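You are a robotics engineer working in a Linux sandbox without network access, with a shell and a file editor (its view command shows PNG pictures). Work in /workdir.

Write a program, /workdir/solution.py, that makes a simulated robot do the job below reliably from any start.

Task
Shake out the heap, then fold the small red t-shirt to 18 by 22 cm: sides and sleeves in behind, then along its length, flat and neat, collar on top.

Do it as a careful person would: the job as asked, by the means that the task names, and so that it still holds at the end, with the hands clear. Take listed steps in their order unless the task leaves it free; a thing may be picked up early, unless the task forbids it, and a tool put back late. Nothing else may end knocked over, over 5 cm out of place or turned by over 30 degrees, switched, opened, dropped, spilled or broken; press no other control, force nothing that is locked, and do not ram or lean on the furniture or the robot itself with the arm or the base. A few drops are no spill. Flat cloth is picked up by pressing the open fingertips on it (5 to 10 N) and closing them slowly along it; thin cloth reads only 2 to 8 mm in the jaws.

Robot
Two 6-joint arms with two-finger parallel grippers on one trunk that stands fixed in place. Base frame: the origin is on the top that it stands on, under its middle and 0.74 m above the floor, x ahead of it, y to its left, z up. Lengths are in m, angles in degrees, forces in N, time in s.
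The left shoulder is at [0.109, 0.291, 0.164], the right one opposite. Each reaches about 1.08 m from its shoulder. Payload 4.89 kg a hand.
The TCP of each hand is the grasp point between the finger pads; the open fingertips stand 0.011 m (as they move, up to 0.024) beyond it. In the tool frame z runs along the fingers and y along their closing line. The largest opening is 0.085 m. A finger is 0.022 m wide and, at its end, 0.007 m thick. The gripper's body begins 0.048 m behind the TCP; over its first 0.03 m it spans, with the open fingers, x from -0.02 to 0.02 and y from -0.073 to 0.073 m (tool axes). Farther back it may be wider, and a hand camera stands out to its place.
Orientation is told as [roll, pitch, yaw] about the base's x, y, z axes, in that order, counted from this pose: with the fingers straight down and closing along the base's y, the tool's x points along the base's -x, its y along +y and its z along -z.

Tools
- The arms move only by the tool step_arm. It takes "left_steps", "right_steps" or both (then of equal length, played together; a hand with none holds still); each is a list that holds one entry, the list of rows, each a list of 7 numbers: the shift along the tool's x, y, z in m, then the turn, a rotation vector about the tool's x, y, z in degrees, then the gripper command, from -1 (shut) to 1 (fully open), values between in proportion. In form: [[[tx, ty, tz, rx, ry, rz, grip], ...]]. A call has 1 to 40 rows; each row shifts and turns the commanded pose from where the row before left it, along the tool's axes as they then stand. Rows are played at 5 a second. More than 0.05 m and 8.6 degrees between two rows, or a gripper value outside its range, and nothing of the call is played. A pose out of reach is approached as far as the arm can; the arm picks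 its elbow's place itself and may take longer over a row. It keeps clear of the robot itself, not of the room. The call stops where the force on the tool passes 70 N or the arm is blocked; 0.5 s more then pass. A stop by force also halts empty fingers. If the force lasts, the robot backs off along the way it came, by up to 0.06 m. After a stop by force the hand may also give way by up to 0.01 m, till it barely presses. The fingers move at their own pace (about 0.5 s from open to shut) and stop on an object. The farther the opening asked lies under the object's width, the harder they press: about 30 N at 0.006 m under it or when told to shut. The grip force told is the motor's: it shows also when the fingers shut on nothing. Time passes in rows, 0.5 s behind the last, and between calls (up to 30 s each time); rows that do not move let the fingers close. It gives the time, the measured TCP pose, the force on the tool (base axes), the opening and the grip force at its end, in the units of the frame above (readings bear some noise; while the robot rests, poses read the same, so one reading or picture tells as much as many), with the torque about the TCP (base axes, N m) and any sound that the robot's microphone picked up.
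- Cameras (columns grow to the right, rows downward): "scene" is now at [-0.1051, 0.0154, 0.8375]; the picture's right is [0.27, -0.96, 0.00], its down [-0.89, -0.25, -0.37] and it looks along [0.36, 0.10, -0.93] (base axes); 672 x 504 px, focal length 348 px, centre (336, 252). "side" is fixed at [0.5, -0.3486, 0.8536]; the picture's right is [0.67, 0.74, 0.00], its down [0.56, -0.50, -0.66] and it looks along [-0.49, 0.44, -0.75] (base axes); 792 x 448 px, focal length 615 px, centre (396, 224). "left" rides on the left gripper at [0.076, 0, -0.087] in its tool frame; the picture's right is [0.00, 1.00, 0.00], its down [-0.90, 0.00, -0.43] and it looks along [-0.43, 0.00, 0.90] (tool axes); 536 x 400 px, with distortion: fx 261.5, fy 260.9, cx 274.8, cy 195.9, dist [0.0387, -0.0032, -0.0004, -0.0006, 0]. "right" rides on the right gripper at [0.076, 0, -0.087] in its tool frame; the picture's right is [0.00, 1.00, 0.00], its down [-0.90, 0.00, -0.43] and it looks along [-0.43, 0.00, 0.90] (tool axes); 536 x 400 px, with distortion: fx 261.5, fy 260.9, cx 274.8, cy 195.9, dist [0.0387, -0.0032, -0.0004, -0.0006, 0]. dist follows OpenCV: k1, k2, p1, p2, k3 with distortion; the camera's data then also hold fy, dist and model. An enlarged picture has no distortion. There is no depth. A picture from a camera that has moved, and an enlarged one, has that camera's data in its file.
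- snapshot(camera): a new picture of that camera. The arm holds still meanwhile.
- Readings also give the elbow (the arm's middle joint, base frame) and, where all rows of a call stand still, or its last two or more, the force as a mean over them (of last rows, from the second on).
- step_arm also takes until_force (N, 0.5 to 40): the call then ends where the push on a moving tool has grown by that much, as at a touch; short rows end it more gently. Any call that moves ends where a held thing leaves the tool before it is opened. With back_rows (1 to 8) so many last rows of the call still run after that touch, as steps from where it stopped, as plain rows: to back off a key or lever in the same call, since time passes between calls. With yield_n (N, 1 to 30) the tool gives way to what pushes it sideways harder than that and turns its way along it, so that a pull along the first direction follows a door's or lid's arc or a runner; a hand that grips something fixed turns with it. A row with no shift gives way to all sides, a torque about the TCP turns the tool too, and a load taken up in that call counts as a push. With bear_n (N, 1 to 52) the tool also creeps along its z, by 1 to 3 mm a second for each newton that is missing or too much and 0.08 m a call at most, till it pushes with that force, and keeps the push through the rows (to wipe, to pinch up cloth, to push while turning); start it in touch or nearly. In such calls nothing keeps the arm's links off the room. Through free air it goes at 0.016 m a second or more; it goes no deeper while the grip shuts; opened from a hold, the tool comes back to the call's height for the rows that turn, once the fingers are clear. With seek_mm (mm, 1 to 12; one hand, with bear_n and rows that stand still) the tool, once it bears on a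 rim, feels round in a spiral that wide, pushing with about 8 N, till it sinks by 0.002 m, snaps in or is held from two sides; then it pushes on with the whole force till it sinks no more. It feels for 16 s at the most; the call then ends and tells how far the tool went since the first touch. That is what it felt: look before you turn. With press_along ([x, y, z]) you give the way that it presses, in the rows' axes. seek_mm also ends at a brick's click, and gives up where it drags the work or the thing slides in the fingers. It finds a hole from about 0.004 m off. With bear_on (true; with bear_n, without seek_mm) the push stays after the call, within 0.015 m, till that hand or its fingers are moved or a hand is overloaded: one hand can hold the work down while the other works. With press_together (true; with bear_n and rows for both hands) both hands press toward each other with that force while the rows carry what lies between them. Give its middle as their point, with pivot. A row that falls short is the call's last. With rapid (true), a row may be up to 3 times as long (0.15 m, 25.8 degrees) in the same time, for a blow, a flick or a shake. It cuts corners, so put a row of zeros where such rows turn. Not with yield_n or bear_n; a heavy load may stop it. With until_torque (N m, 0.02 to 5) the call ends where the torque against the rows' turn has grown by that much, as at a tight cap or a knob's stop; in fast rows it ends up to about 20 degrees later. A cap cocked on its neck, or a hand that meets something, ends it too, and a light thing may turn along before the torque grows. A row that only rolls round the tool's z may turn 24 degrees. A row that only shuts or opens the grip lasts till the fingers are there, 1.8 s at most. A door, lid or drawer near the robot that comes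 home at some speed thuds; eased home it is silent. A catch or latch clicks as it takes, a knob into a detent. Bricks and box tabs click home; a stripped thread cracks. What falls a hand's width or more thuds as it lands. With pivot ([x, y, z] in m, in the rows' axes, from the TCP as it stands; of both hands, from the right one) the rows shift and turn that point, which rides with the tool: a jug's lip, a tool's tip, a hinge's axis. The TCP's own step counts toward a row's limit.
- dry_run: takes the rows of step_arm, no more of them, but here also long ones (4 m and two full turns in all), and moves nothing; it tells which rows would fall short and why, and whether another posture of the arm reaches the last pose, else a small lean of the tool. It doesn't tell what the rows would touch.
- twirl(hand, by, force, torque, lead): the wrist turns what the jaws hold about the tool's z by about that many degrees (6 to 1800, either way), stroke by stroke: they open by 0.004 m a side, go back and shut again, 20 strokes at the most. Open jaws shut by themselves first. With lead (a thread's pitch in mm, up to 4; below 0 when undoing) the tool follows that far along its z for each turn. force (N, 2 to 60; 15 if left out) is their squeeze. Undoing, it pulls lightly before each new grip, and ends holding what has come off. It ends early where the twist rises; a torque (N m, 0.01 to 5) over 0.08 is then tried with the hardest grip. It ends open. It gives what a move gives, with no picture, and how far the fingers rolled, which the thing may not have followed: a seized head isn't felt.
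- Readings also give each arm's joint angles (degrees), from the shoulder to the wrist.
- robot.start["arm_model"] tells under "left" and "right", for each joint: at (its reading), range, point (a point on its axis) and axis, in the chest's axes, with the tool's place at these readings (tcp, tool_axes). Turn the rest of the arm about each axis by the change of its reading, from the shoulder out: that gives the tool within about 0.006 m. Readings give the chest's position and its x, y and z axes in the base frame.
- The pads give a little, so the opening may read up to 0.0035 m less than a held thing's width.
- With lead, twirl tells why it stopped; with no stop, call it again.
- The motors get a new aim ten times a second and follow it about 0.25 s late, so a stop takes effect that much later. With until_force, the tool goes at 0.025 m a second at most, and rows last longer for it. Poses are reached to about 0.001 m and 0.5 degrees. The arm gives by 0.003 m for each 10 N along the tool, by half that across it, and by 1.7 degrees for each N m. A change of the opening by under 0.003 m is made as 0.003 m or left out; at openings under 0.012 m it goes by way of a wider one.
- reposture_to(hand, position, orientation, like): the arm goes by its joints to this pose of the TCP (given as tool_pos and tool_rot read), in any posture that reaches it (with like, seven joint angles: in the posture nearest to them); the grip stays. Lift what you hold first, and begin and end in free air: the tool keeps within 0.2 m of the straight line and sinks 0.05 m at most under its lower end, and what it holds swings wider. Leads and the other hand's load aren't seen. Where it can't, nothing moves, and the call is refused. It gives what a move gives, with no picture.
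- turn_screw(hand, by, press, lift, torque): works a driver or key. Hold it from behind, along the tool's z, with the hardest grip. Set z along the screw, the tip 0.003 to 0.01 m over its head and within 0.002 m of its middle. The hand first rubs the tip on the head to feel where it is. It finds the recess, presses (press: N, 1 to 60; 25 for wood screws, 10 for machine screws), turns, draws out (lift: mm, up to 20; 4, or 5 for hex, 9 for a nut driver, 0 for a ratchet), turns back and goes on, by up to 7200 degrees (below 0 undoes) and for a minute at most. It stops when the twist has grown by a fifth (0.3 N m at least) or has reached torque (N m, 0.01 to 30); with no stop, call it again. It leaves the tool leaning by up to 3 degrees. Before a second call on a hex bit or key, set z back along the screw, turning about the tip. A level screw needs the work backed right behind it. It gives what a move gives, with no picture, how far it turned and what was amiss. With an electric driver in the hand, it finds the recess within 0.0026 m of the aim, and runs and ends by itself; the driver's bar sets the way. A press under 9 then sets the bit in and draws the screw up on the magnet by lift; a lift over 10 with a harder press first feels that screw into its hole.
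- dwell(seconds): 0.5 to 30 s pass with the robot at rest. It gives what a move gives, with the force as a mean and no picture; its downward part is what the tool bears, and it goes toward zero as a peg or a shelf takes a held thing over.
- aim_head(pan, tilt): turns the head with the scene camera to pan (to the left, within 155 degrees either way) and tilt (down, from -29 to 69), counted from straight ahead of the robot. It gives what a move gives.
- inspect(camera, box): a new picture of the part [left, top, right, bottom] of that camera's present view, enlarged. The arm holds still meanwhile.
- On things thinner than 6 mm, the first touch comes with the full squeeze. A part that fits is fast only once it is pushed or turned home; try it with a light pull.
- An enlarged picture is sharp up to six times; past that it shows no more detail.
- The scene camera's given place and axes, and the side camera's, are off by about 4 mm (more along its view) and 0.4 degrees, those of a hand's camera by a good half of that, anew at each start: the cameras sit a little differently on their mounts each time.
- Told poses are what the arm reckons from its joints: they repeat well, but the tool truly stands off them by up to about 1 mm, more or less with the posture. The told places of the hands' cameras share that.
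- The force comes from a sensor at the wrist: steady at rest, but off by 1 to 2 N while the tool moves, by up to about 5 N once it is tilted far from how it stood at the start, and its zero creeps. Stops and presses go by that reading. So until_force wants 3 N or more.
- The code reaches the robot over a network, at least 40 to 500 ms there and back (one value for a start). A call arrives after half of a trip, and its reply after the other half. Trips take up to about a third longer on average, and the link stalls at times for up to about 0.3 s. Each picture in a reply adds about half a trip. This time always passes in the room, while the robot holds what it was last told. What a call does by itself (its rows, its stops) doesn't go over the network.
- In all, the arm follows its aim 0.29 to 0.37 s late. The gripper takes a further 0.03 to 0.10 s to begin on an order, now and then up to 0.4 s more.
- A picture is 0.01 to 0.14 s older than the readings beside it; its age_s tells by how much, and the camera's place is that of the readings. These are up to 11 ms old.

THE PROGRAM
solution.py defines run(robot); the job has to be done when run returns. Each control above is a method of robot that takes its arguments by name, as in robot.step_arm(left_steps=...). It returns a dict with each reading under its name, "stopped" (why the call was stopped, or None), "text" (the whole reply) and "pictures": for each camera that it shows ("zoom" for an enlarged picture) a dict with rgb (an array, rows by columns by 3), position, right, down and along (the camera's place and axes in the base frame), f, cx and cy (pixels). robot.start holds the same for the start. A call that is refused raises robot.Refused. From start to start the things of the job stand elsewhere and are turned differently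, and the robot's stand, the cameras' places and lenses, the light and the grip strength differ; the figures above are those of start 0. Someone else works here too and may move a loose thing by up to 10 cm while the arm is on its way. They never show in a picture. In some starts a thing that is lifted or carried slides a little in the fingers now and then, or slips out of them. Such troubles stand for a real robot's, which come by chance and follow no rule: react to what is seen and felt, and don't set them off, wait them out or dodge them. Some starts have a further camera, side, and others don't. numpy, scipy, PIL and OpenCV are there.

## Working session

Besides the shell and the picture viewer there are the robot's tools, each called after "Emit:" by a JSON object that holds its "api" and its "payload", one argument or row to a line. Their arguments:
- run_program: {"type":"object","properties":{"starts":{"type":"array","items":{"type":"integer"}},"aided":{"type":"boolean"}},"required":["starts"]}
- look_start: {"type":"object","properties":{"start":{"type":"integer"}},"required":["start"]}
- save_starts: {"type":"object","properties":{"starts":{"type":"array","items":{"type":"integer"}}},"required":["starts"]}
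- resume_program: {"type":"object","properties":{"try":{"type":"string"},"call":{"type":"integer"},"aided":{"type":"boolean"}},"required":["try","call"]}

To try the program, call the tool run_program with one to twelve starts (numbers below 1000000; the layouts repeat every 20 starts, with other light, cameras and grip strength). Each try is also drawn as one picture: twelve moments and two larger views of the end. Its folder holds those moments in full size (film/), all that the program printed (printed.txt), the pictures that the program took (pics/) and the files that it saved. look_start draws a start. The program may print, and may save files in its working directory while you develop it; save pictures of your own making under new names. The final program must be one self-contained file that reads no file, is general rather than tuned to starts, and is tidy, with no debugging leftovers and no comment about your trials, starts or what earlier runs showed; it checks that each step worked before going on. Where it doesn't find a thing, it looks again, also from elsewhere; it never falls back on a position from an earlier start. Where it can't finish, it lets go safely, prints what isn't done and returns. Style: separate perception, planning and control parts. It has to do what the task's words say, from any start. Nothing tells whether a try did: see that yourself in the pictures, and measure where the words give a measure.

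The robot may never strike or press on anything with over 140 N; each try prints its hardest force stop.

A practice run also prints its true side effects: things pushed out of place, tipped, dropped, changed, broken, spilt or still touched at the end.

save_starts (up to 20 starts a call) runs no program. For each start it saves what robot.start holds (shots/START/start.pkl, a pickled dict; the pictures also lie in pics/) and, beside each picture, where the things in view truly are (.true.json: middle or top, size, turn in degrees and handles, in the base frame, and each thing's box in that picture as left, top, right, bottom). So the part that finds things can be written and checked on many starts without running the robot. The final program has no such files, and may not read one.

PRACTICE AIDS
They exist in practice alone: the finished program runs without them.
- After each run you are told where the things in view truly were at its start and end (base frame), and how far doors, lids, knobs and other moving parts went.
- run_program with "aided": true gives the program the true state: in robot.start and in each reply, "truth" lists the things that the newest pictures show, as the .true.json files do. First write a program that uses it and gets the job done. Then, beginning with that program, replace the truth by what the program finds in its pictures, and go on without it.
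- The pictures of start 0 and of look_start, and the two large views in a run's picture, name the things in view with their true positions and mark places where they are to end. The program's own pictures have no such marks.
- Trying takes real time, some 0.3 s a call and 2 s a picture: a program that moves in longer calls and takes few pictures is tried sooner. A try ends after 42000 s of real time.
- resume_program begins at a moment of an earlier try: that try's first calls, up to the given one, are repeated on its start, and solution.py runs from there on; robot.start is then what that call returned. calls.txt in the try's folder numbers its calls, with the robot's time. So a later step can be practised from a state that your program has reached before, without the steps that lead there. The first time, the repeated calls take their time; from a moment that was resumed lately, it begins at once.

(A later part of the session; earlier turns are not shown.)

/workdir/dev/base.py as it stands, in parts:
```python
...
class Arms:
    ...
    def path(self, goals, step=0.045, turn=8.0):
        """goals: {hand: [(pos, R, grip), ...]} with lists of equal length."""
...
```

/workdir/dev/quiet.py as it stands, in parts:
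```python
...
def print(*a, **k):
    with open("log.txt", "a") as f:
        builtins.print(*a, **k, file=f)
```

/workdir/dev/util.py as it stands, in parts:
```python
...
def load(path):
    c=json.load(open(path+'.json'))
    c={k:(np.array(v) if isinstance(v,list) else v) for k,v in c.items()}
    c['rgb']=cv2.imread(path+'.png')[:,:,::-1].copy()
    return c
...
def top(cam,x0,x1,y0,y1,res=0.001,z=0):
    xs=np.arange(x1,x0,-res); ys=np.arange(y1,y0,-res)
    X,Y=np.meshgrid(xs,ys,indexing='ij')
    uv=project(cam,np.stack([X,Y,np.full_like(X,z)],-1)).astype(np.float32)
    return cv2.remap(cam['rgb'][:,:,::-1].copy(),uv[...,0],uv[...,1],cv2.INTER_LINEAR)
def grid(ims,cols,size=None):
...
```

```bash
cd /workdir; for s in 0 1 2 3 4 5 6 7 8 9 10 11; do echo "== $s"; grep -v "^   \|^#" runs/009_start$s/log.txt | grep -v "^pinch\|^room\|^fold line" | cut -c1-210; done
```

```text
== 0
variant 0 (0.09, 0, (0.03, 40), (0.04, 40), (0.04, 40))
shift [-0.005 -0.004] 0.934
span 0.5043861120717562 True
hang length 0.27886536026957376 area 0.09715725
hem [0.24547686 0.0250906 ] [0.9893378  0.14563902] 0.005174618753704334
shift [-0.005 -0.005] 0.968
span 0.3241810006101853 True
hang length 0.41255548406782533 area 0.1262385
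mid-lay neck [0.21429043 0.04165028] [-0.99937609 -0.03531911] 0.008960189380419842 seam 0.008662519
neck [0.27640376 0.18458513] [-0.71630814  0.69778409] 0.006864744258793774 seam 0.016652705
shift [-0.007 -0.007] 0.956
hang length 0.4248471166723234 area 0.10767375
lay end [[0.397, 0.24, 0.012], [0.217, 0.24, 0.012]] [[3.0, 6.0, -2.0], [-7.0, -1.0, -2.0]]
hem [ 0.43950932 -0.06631427] [-0.73734845  0.67551259] 1.018033615386447 neck [0.15428805 0.20622323] [-0.75010358  0.66132036] 1.0079268374727157 seam 0.011073777 area 0.12210075000000001
side 1 edge 0.14246187241898495 sleeve 0.28313518222758705 0.22166875299617328 0.2731263261699719
SETBACK the hands cannot reach the places to pinch
== 1
variant 1 (0.105, 30, (0.04, 40), (0.03, 40), (0.055, 0))
shift [-0.003  0.004] 0.925
span 0.5106849242244702 True
hang length 0.27096559022433664 area 0.0912105
hem [0.27591669 0.04890664] [ 0.99995815 -0.00914839] 0.004093418967381731
shift [-0.003  0.002] 0.971
span 0.323793481508931 True
hang length 0.4013694853900728 area 0.124029
mid-lay neck [ 0.26531327 -0.08921916] [-0.76275275 -0.64669023] 0.007516448840695316 seam 0.012101613
neck [0.38223073 0.1422245 ] [-0.06695783  0.99775581] 0.00604143800958946 seam 0.040366102
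shift [-0.007  0.   ] 0.963
hang length 0.4087433292243192 area 0.100494
no tilt
lay end [[0.241, 0.24, 0.012], [0.453, 0.24, 0.012]] [[3.0, -2.0, -0.0], [0.0, -0.0, 180.0]]
hem [ 0.30059681 -0.09503964] [0.42588016 0.90477958] 0.024638205166997752 neck [0.32862692 0.26064799] [-0.07698277  0.99703242] 0.005926030958672356 seam 0.02497947 area 0.10734525
side 1 edge 0.09792699811464306 sleeve 0.21729130058045987 0.2123576439841546 0.21880449259526996
shift [-0.004  0.002] 0.98
edges [np.float64(0.1127), np.float64(0.1098), np.float64(0.1067), np.float64(0.0924), np.float64(0.0278)] [np.float64(0.1203), np.float64(0.1248), np.float64(0.1003)]
side -1 edge 0.12133748047846325 sleeve 0.3044249728240002 0.13125256127953513 0.302738820174198
shift [-0.007  0.   ] 0.976
edges [np.float64(0.1114), np.float64(0.1235), np.float64(0.1014), np.float64(0.1151), np.float64(0.0557)] [np.float64(0.108), np.float64(0.1074), np.float64(0.1054)]
length -0.04919611966168238 0.37696604554629953
SETBACK the hands cannot reach the places to pinch
== 2
variant 2 (0.12, 0, (0.03, 20), (0.03, 60), (0.055, 40))
shift [-0.001 -0.005] 0.913
span 0.5026076844167903 True
hang length 0.28499818720903836 area 0.1010925
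hem [0.28634236 0.01235466] [0.99921419 0.03963575] 0.003503894321776369
shift [-0.001 -0.004] 0.967
span 0.31131980416338245 True
hang length 0.4131085403435248 area 0.12902175
mid-lay neck [0.27134155 0.17354073] [-0.68928308  0.72449212] 0.0062513738737821015 seam 0.017768944
neck [0.50373622 0.10231553] [0.65597763 0.75478033] 0.005844935552830753 seam 0.01636968
shift [-0.001 -0.006] 0.967
hang length 0.49126953992489797 area 0.11178225
lay end [[0.227, 0.24, 0.012], [0.467, 0.24, 0.012]] [[-1.0, 3.0, 0.0], [0.0, 0.0, 1.0]]
hem [ 0.47910313 -0.04322008] [-0.78733833  0.61652117] 1.0184622379569404 neck [0.30621134 0.26111727] [0.03094122 0.99952121] 0.005626232011643967 seam 0.009736796 area 0.1122795
side 1 edge 0.1622747868718676 sleeve 0.30168708192523847 0.15339833663007235 0.29449547764367323
shift [-0.001 -0.007] 0.964
edges [np.float64(0.0942), np.float64(0.0985), np.float64(0.1051), np.float64(0.1035), np.float64(0.078)] [np.float64(0.0988), np.float64(0.1563), np.float64(0.2159)]
side -1 edge 0.1077361664576909 sleeve 0.20014737202749597 0.2156950625440101 0.18658416732082772
shift [-0.003 -0.009] 0.96
SETBACK stopped in row 12 (right hand): the arm was blocked (forearm on something outside); the commanded pose is now the measured one
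== 3
variant 3 (0.133, 30, (0.03, 60), (0.03, 20), (0.04, 0))
shift [-0.008 -0.005] 0.941
span 0.46934966825508295 True
hang length 0.26950978140706533 area 0.09136575
hem [0.28801432 0.00773087] [0.99145365 0.13045939] 0.004443970433375396
shift [-0.005 -0.006] 0.962
span 0.32640407893252626 True
hang length 0.4009316660300142 area 0.12421575
mid-lay neck [ 0.25617283 -0.08034603] [-0.80968321 -0.58686719] 0.004767769322448644 seam 0.006201759
neck [0.38998316 0.15213284] [-0.07512692  0.99717398] 0.003978381914160711 seam 0.03866563
shift [-0.008 -0.007] 0.969
hang length 0.3451730863439666 area 0.1058625
no tilt
lay end [[0.222, 0.24, 0.012], [0.488, 0.24, 0.012]] [[0.0, 4.0, 1.0], [0.0, -0.0, 182.0]]
hem [ 0.39276731 -0.09162659] [-0.02191085  0.99975993] 0.007020009129283162 neck [0.45957694 0.26319008] [0.0925818  0.99570508] 0.00476540363641295 seam 0.023258533 area 0.11314575
side 1 edge 0.15173369147522783 sleeve 0.261055673909114 0.22210068022397003 0.2664559423887132
shift [-0.007 -0.003] 0.954
SETBACK the shirt's edge is not where it should be
== 4
variant 4 (0.105, 0, (0.03, 40), (0.03, 40), (0.04, 20))
shift [-0.003  0.008] 0.939
span 0.4507456344697299 True
hang length 0.28921571553312675 area 0.10060875
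hem [0.27468767 0.07208742] [0.99981469 0.01925059] 0.00351413765040726
shift [-0.002  0.014] 0.925
span 0.31067433401803796 True
hang length 0.4276286174106483 area 0.12426975
mid-lay neck [0.27435312 0.15562203] [-0.75896479  0.65113167] 0.0065839904254426426 seam 0.021132879
neck [0.50042346 0.07702236] [0.6625928  0.74897983] 0.004700125001827858 seam 0.011785896
shift [-0.001  0.007] 0.977
hang length 0.4728242831664384 area 0.1123065
lay end [[0.238, 0.24, 0.012], [0.448, 0.24, 0.012]] [[3.0, -2.0, 1.0], [-0.0, 0.0, 1.0]]
hem [ 0.46798443 -0.08569829] [-0.65692296  0.75395771] 0.008951233115752579 neck [0.34556286 0.26128731] [0.053346   0.99857609] 0.007101954074832907 seam 0.0270158 area 0.12372525000000001
side 1 edge 0.14895204779960233 sleeve 0.2754341681985426 0.22752655834530403 0.2744017724909674
shift [-0.002  0.006] 0.97
edges [np.float64(0.0991), np.float64(0.105), np.float64(0.0959), np.float64(0.0942), np.float64(0.0906)] [np.float64(0.1372), np.float64(0.1529), np.float64(0.1628)]
side -1 edge 0.13861952687469126 sleeve 0.2752072023877106 0.20200801358868473 0.264812338909853
shift [0.    0.008] 0.953
edges [np.float64(0.1116), np.float64(0.1096), np.float64(0.0998), np.float64(0.1004), np.float64(0.0915)] [np.float64(0.0924), np.float64(0.1006), np.float64(0.0978)]
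length -0.02231884043355296 0.4105326191888409
shift [0.    0.008] 0.942
final ((0.4095563292503357, -0.0046500712633132935), (0.22715036571025848, 0.2180451601743698), 39.856040954589844) 0.044471250000000004
== 5
variant 5 (0.09, 30, (0.024, 40), (0.024, 40), (0.055, 20))
shift [-0.001  0.004] 0.882
span 0.49724388132776065 True
hang length 0.29212695846533965 area 0.09377325
hem [0.27000404 0.06495629] [ 0.99938767 -0.0349898 ] 0.004002288244731723
shift [0.001 0.005] 0.95
span 0.32515984694567307 True
hang length 0.42934852329192513 area 0.12620475
mid-lay neck [0.25836158 0.17847929] [-0.68434232  0.72916088] 0.006822965377208707 seam 0.023837602
neck [0.52130746 0.09016853] [0.68938396 0.72439613] 0.004792483009212934 seam 0.0153072225
SETBACK the hands cannot reach the places to pinch
== 6
variant 6 (0.12, 30, (0.04, 20), (0.04, 40), (0.04, 60))
shift [-0.002  0.005] 0.948
span 0.5048184281905067 True
hang length 0.27597612501130286 area 0.0928395
hem [0.23382319 0.04748098] [ 0.99078828 -0.13542006] 0.003939621714592468
shift [-0.001  0.   ] 0.944
span 0.321014822115319 True
hang length 0.3990582446430009 area 0.121131
mid-lay neck [ 0.26274478 -0.09560905] [-0.75437469 -0.65644408] 0.004855306491605868 seam 0.028643932
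neck [ 0.26217149 -0.09497323] [-0.75693078 -0.65349506] 0.004840482558857003 seam 0.024275493
shift [0. 0.] 0.964
hang length 0.513892133719893 area 0.110115
lay end [[0.417, 0.24, 0.012], [0.175, 0.241, 0.012]] [[-28.0, -31.0, -177.0], [-22.0, 19.0, -3.0]]
hem [ 0.23052566 -0.10703341] [0.63876723 0.76940004] 0.02015968058222451 neck [0.34160917 0.2586797 ] [0.03905858 0.99923692] 0.00537288241244985 seam 0.0179978 area 0.11230425000000001
side 1 edge 0.11369935446826082 sleeve 0.23664248796707393 0.25433470048051215 0.2380401748896045
shift [-0.004  0.002] 0.92
edges [np.float64(0.0987), np.float64(0.0896), np.float64(0.0841), np.float64(0.0872), np.float64(0.0845)] [np.float64(0.1108), np.float64(0.1423), np.float64(0.1171)]
side -1 edge 0.11534077510208571 sleeve 0.20004317523845566 0.11722551039760076 0.19498586534167875
shift [0.    0.001] 0.987
edges [np.float64(0.1065), np.float64(0.142), np.float64(0.1147), np.float64(0.0965), np.float64(0.061)] [np.float64(0.0914), np.float64(0.0836), np.float64(0.0769)]
length -0.031120718104380822 0.40464543678649434
SETBACK the hands cannot reach the places to pinch
== 7
variant 7 (0.133, 0, (0.03, 0), (0.04, 0), (0.03, 40))
shift [-0.003  0.005] 0.937
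span 0.45615700260471453 True
hang length 0.28493512576729074 area 0.09777825
hem [0.28170102 0.05472179] [0.99919265 0.0401751 ] 0.005303271185794877
shift [-0.003  0.003] 0.976
span 0.3231124729081639 True
hang length 0.41668559975672326 area 0.13073625
mid-lay neck [0.23830143 0.12572561] [-0.8832574   0.46888843] 0.0038457692068038936 seam 0.0057627154
neck [0.47001512 0.11489819] [0.40770062 0.91311566] 0.0038585635091269803 seam 0.012163403
shift [-0.006  0.004] 0.947
hang length 0.48886472815652654 area 0.124776
lay end [[0.218, 0.24, 0.012], [0.484, 0.24, 0.012]] [[1.0, 3.0, 1.0], [0.0, -0.0, 181.0]]
hem [ 0.41670758 -0.12109208] [-0.38764303  0.92180957] 0.00992881469383823 neck [0.3921684  0.26714199] [0.03184444 0.99949284] 0.006783579083900341 seam 0.009021511 area 0.12333375
side 1 edge 0.14789188425311864 sleeve 0.2638105178748527 0.19629137646971728 0.2673388507135104
shift [-0.002  0.004] 0.952
edges [np.float64(0.0989), np.float64(0.0959), np.float64(0.0922), np.float64(0.0902), np.float64(0.0824)] [np.float64(0.1187), np.float64(0.1456), np.float64(0.1642)]
side -1 edge 0.12250474840080493 sleeve 0.29863681838245626 0.23167138919214633 0.29445982771482937
shift [-0.007  0.003] 0.959
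edges [np.float64(0.1079), np.float64(0.111), np.float64(0.0966), np.float64(0.0954), np.float64(0.0953)] [np.float64(0.0816), np.float64(0.0845), np.float64(0.0858)]
length -0.01508712224061107 0.4175891609406758
shift [-0.003  0.002] 0.908
final ((0.3949223756790161, -0.01929578185081482), (0.22163935005664825, 0.22032982110977173), 28.149049758911133) 0.0437175
== 8
variant 8 (0.12, 30, (0.024, 60), (0.03, 40), (0.04, 40))
shift [-0.001  0.006] 0.902
span 0.4589003405667371 True
hang length 0.28941904165241905 area 0.1020195
hem [0.22898959 0.06705092] [0.99871589 0.05066135] 0.004456118342045097
shift [-0.002  0.007] 0.964
span 0.32536637635024 True
hang length 0.4182447039186663 area 0.12827475
mid-lay neck [0.26640662 0.15779569] [-0.8354611   0.54954958] 0.005562130554104689 seam 0.02887087
neck [0.23708085 0.09735213] [-0.91667088  0.39964296] 0.005246510071245359 seam 0.009810892
shift [-0.001  0.007] 0.942
hang length 0.3674706431475273 area 0.1021455
lay end [[0.42, 0.24, 0.012], [0.178, 0.24, 0.012]] [[-27.0, -22.0, -181.0], [-7.0, 6.0, -4.0]]
hem [ 0.35462389 -0.13346319] [-0.29990659  0.95396857] 0.003999288427809476 neck [0.25041236 0.25042896] [-0.05060633  0.99871868] 0.007009667913555585 seam 0.012924891 area 0.122382
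side 1 edge 0.1621955132849433 sleeve 0.2578235340276958 0.17312616070647413 0.26103057946822605
shift [-0.002  0.004] 0.966
SETBACK stopped in row 4 (right hand): the held thing left the tool; the commanded pose is now the measured one
== 9
variant 9 (0.12, 0, (0.03, 40), (0.024, 20), (0.055, 40))
shift [0.002 0.   ] 0.94
span 0.46939251516243735 True
hang length 0.31622741798141407 area 0.09879525
hem [0.23951275 0.04877681] [ 0.99932627 -0.03670162] 0.006416684712212561
shift [ 0.005 -0.001] 0.973
span 0.3311726137609201 True
hang length 0.4090075137264347 area 0.12928275
mid-lay neck [0.25076162 0.18621465] [-0.76068045  0.64912653] 0.004498499453728618 seam 0.009236622
neck [0.52198552 0.09595244] [0.63595144 0.77172907] 0.004477422879463836 seam 0.012273831
SETBACK the hands cannot reach the places to pinch
== 10
variant 10 (0.105, 30, (0.03, 40), (0.04, 60), (0.03, 0))
shift [-0.006 -0.007] 0.875
span 0.5042954885022967 True
hang length 0.2820335519502084 area 0.09758025000000001
hem [0.28407531 0.02560691] [0.98701378 0.1606356 ] 0.004827369593236765
shift [-0.006 -0.007] 0.962
span 0.3237562568097492 True
hang length 0.39614071469318946 area 0.12278700000000001
mid-lay neck [0.27644759 0.18785072] [-0.6653723   0.74651169] 1.0050392917435655 seam 0.009109683
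neck [0.27364757 0.18266722] [-0.67749713  0.73552542] 1.0053546815695384 seam 0.016092526
shift [-0.005 -0.008] 0.957
hang length 0.3723935362799502 area 0.09716625
lay end [[0.471, 0.24, 0.012], [0.26, 0.24, 0.012]] [[-21.0, 3.0, 1.0], [-18.0, 0.0, 1.0]]
hem [ 0.53374124 -0.03862   ] [-0.83139531  0.55568142] 1.019420174198023 neck [0.32245162 0.2754837 ] [-0.25277331  0.96752553] 0.0056745489034829835 seam 0.009660241 area 0.12913650000000002
side 1 edge 0.16163565110399333 sleeve 0.3271647219069065 0.20108288029768465 0.3194520849733167
shift [-0.007 -0.006] 0.976
SETBACK a hand fell short of its path
== 11
variant 11 (0.105, 0, (0.04, 60), (0.03, 40), (0.04, 40))
shift [ 0.008 -0.005] 0.856
span 0.4477190897826422 True
hang length 0.2843049225987311 area 0.09630675
hem [0.26892369 0.02056623] [ 0.99992687 -0.01209325] 0.00461755622073409
shift [ 0.006 -0.001] 0.975
span 0.31721660040360455 True
hang length 0.4146020054593962 area 0.13115925
mid-lay neck [ 0.23443001 -0.06672383] [-0.85668863 -0.51583388] 0.004149071738582351 seam 0.011251061
neck [0.25769603 0.11680883] [-0.50682775  0.86204735] 0.004103048182283731 seam 0.009945012
shift [ 0.009 -0.002] 0.98
hang length 0.44824511286055346 area 0.1199475
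lay end [[0.229, 0.24, 0.012], [0.441, 0.24, 0.012]] [[5.0, -2.0, 1.0], [-0.0, 0.0, 1.0]]
hem [ 0.22694641 -0.07184367] [0.74076018 0.67176957] 1.0235942438608325 neck [0.34028418 0.27257006] [0.04057781 0.99917638] 0.0057644987706347095 seam 0.007333924 area 0.1099215
side 1 edge 0.1037693489820818 sleeve 0.20101532901439925 0.26028354734642284 0.1920732999630534
shift [ 0.007 -0.004] 0.951
edges [np.float64(0.102), np.float64(0.093), np.float64(0.0859), np.float64(0.0884), np.float64(0.0744)] [np.float64(0.1089), np.float64(0.1375), np.float64(0.1)]
side -1 edge 0.11766683891373476 sleeve 0.20054643929829974 0.09973177196989315 0.19701892141076657
shift [ 0.009 -0.002] 0.979
edges [np.float64(0.0908), np.float64(0.1284), np.float64(0.1137), np.float64(0.1014), np.float64(0.0499)] [np.float64(0.0853), np.float64(0.0714), np.float64(0.0576)]
length -0.03755535012879275 0.393717729973235
SETBACK the hands cannot reach the places to pinch
```

```bash
cd /workdir; python3 dev/tops.py 009 0,1,2,3,4,5,6,7 4,5 4 0.0014
```

```text
(no output)
```

View /workdir/dev/v.jpg

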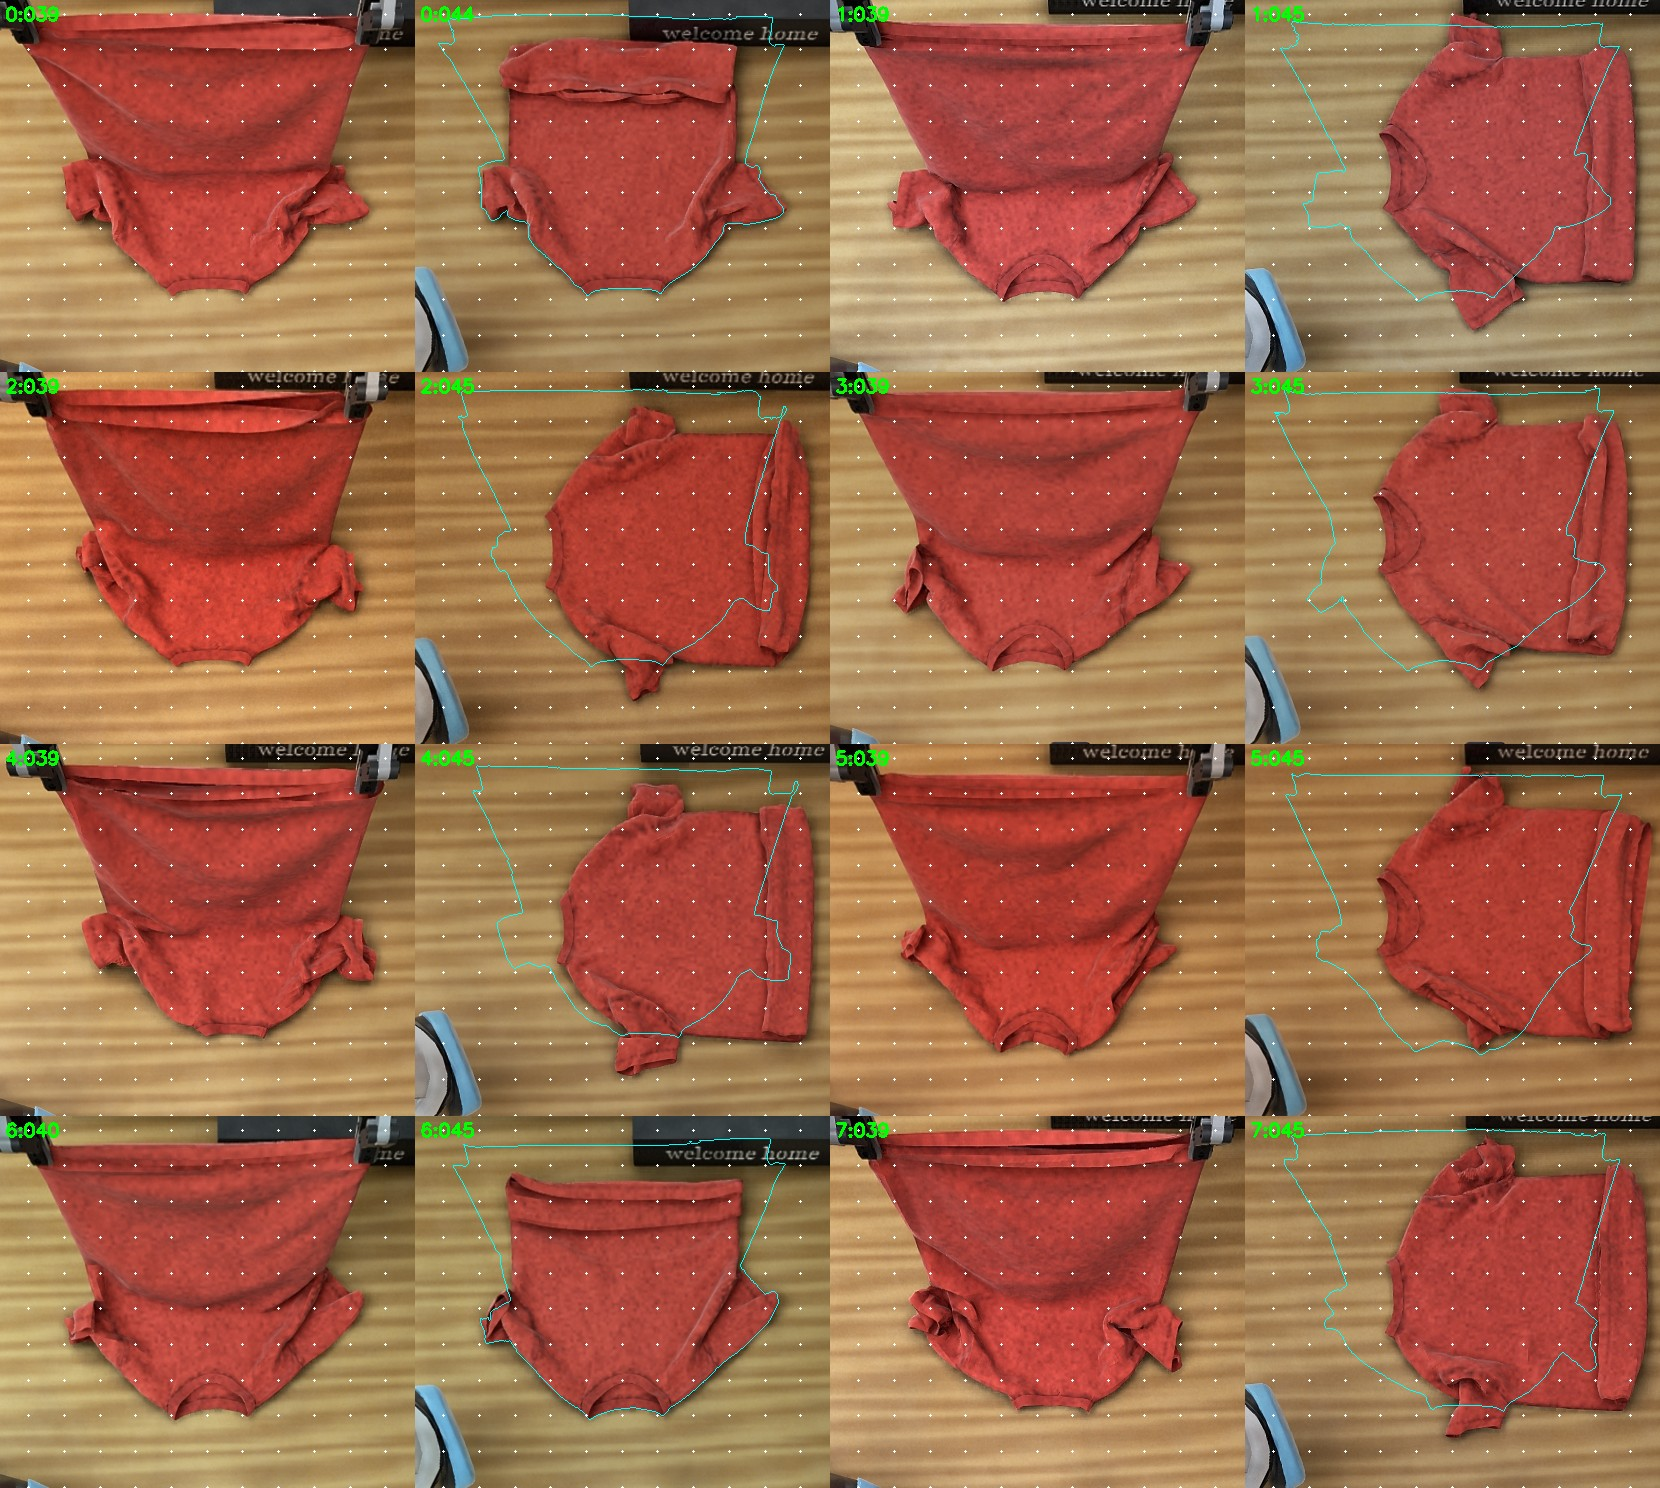

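```bash
cd /workdir; python3 - <<'E'
import sys,glob; sys.path.insert(0,'dev')
from util import *
ims=[]
for s in (1,3):
    fs=sorted(glob.glob(f'runs/009_start{s}/pics/*zoom.png'))
    print([f[-12:-9] for f in fs])
    ims.append(cv2.imread(fs[3])); ims.append(cv2.imread(fs[6])); ims.append(top(load(fs[7][:-4]),0.1,0.62,-0.24,0.34,0.0011,0.004))
cv2.imwrite('dev/v.jpg',grid(ims,3,(560,480)),[1,90])
E
```

```text
['005', '018', '023', '036', '039', '045', '057', '063', '079', '095']
['005', '018', '023', '036', '039', '045', '057', '063', '078']
```

View /workdir/dev/v.jpg

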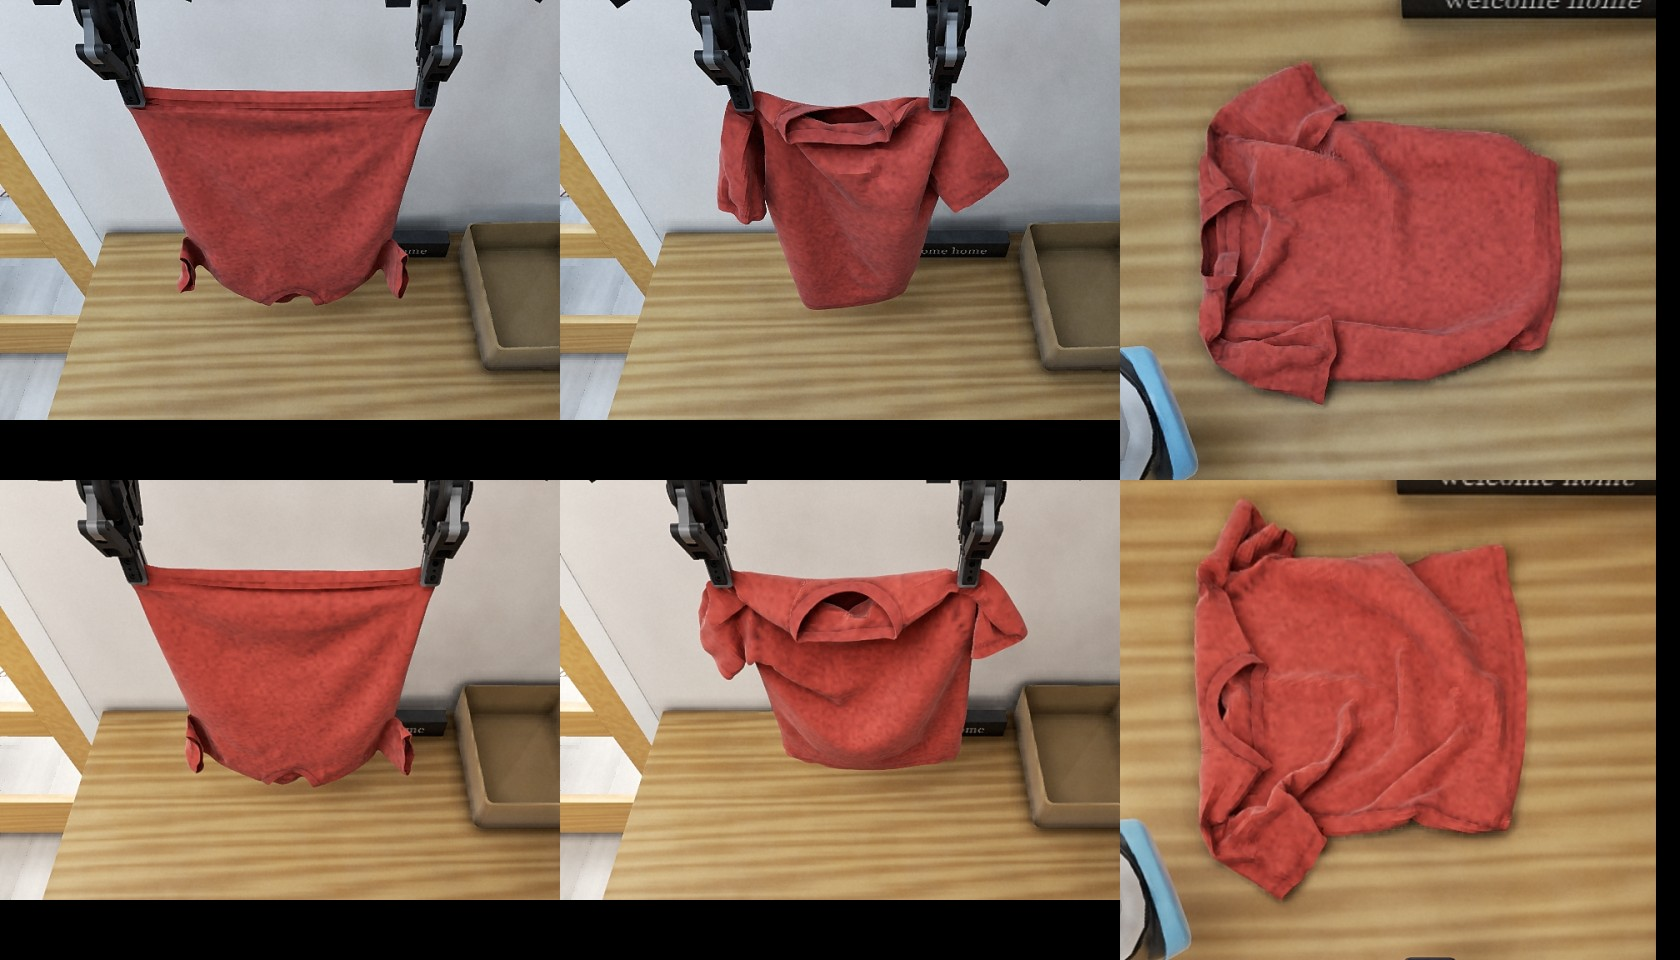

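```bash
cd /workdir; python3 - <<'E'
import sys,glob; sys.path.insert(0,'dev')
from util import *
ims=[]
for r,s,i,y0 in (('007',1,4,-0.04),('007',3,4,-0.02),('007',14,4,-0.03),('009',1,5,-0.08),('009',2,5,-0.08),('009',3,5,-0.08),('009',4,5,-0.08),('009',7,5,-0.08),('009',9,5,-0.08),('009',11,5,-0.08)):
    fs=sorted(glob.glob(f'runs/{r}_start{s}/pics/*zoom.png'))
    im=top(load(fs[i][:-4]),0.12,0.63,y0,y0+0.27,0.0008,0.004); cv2.putText(im,f'{r}:{s}',(5,20),0,0.7,(0,255,0),2); ims.append(im)
cv2.imwrite('dev/v.jpg',grid(ims,5),[1,90])
E
grep -h TRUTH runs/009_start{1,2,3,4,7}/log.txt | uniq | grep -n "" | cut -c1-330 | awk 'NR<0'; for s in 1 2 3 4 7; do grep -B1 "^neck" runs/009_start$s/log.txt | head -1 | cut -c1-400; done; grep -B14 "SETBACK" runs/009_start2/log.txt | cut -c1-260;  grep -B8 "SETBACK" runs/009_start10/log.txt | cut -c1-300
```

```text
   TRUTH {'centre': [0.381, -0.045, 0.007], 'corners': [[0.22, -0.194, 0.018], [0.545, -0.187, 0.001], [0.592, 0.05, 0.011], [0.156, 0.023, 0.004]], 'top_z': 0.031, 'own_corners': [[0.226, -0.126, 0.014], [0.527, -0.133, 0.008], [0.583, 0.036, 0.01], [0.171, 0.026, 0.001]], 'lies_open': 0.73, 'neck': [0.38, 0.137, 0.002]}
   TRUTH {'centre': [0.37, -0.046, 0.008], 'corners': [[0.231, -0.193, 0.001], [0.515, -0.202, 0.015], [0.558, 0.035, 0.015], [0.158, 0.029, 0.013]], 'top_z': 0.053, 'own_corners': [[0.524, -0.164, 0.04], [0.229, -0.147, 0.017], [0.175, 0.02, 0.005], [0.561, 0.016, 0.017]], 'lies_open': 0.74, 'neck': [0.368, 0.143, 0.002]}
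   TRUTH {'centre': [0.383, -0.04, 0.007], 'corners': [[0.219, -0.177, 0.011], [0.545, -0.184, 0.002], [0.577, 0.064, 0.014], [0.206, 0.047, 0.014]], 'top_z': 0.033, 'own_corners': [[0.231, -0.117, 0.014], [0.527, -0.136, 0.008], [0.571, 0.047, 0.008], [0.185, 0.009, 0.001]], 'lies_open': 0.71, 'neck': [0.387, 0.139, 0.006]}
   TRUTH {'centre': [0.366, -0.045, 0.007], 'corners': [[0.522, -0.193, 0.003], [0.554, 0.049, 0.013], [0.158, 0.066, 0.012], [0.205, -0.194, 0.013]], 'top_z': 0.032, 'own_corners': [[0.525, -0.132, 0.014], [0.213, -0.135, 0.016], [0.168, 0.063, 0.001], [0.544, 0.028, 0.001]], 'lies_open': 0.72, 'neck': [0.36, 0.142, 0.004]}
   TRUTH {'centre': [0.37, -0.05, 0.008], 'corners': [[0.207, -0.184, 0.001], [0.51, -0.205, 0.013], [0.535, 0.069, 0.008], [0.169, 0.063, 0.014]], 'top_z': 0.046, 'own_corners': [[0.525, -0.158, 0.035], [0.221, -0.153, 0.009], [0.175, 0.048, 0.001], [0.566, 0.007, 0.006]], 'lies_open': 0.74, 'neck': [0.362, 0.136, 0.004]}
      r [0.5146, 0.0475, 0.0397] [0.1, 0.0, -38.1] F [0.0, 1.0, 1.3] w 0.0304 0.0
#68 step_arm 4 {'until_force': 4} real 45 clock 169.0 stopped in row 4 (left hand): the force on the tool changed by as much as was asked; the commanded pose now lies on the row's line, as far along as the tool got
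      l [0.4552, 0.2223, 0.028] [-0.1, -0.1, -38.2] F [0.0, 0.4, 2.6] w 0.03 0.1
      r [0.5138, 0.0475, 0.0285] [0.1, -0.1, -38.1] F [0.9, 0.9, 1.8] w 0.0304 0.0
#69 step_arm 6 {'bear_n': 6} real 85 clock 171.8 
      l [0.4548, 0.2221, 0.0283] [-0.3, -0.2, -38.3] F [0.2, -0.6, 5.6] w 0.0032 34.6
      r [0.5143, 0.0482, 0.0282] [0.1, -0.1, -38.1] F [1.6, 0.5, 5.0] w 0.004 38.8
fold line [0.5346 0.0276] [-0.617 -0.787] end [[0.3245, 0.0568, 0.014], [0.5087, 0.0407, 0.014]] [[49.0, -0.0, -38.0], [49.0, -0.0, -38.0]]
#70 snapshot  {'camera': 'scene'} real 4 clock None 
   TRUTH {'centre': [0.348, 0.085, 0.008], 'corners': [[0.445, -0.122, 0.006], [0.52, 0.043, 0.004], [0.235, 0.249, 0.008], [0.142, 0.098, 0.014]], 'top_z': 0.038, 'own_corners': [[0.458, 0.032, 0.003], [0.455, -0.032, 0.016], [0.196, 0.081, 0.038], [0.458, 0.
#71 step_arm 12 {} real 79 clock 175.6 stopped in row 12 (right hand): the arm was blocked (forearm on something outside); the commanded pose is now the measured one
      l [0.329, 0.0629, 0.0858] [41.4, -0.1, -38.1] F [-1.1, -0.4, 0.8] w 0.0032 34.2
      r [0.4976, 0.0359, 0.0417] [44.0, -0.2, -38.2] F [1.0, 0.2, -0.1] w 0.0036 37.8
      TEXT ['the right forearm leant on something, up to 34 N', 'hardest press of base, trunk or arm so far: 33 N', 'stops so far: 1']
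SETBACK stopped in row 12 (right hand): the arm was blocked (forearm on something outside); the commanded pose is now the measured one
   TRUTH {'centre': [0.381, 0.092, 0.008], 'corners': [[0.492, -0.131, 0.005], [0.556, 0.121, 0.012], [0.298, 0.256, 0.011], [0.164, 0.097, 0.006]], 'top_z': 0.033, 'own_corners': [[0.462, 0.056, 0.002], [0.505, -0.073, 0.02], [0.238, 0.139, 0.014], [0.458, 0.247, 0.009]], 'lies_open': 0.67, 'neck':
#61 step_arm 2 {} real 49 clock 157.3 
      l [0.5039, -0.0554, 0.0311] [-47.7, -9.1, -33.6] F [1.1, -1.1, 1.4] w 0.0307 0.1
      r [0.2599, 0.1443, 0.0306] [41.7, 21.3, 146.8] F [0.7, -0.9, 1.7] w 0.0304 0.2
#62 step_arm 19 {} real 43 clock 160.1 
      l [0.5036, 0.0977, 0.126] [-34.7, -2.7, -34.3] F [1.5, -0.3, -0.3] w 0.0304 0.1
      r [0.3187, 0.0527, 0.1219] [34.4, 21.3, 132.4] F [0.9, 0.1, -1.7] w 0.0297 0.1
      TEXT ['left hand out of reach, approached as far as the arm can: row 8 (row 8: the arm would meet the other arm; short by 0.026 m and 2.0 degrees)', 'right hand out of reach, approached as far as the arm can: row 8 (row 8: the arm would meet the other arm; short by 0.03 m and 4.0 degrees)']
SETBACK a hand fell short of its path
```

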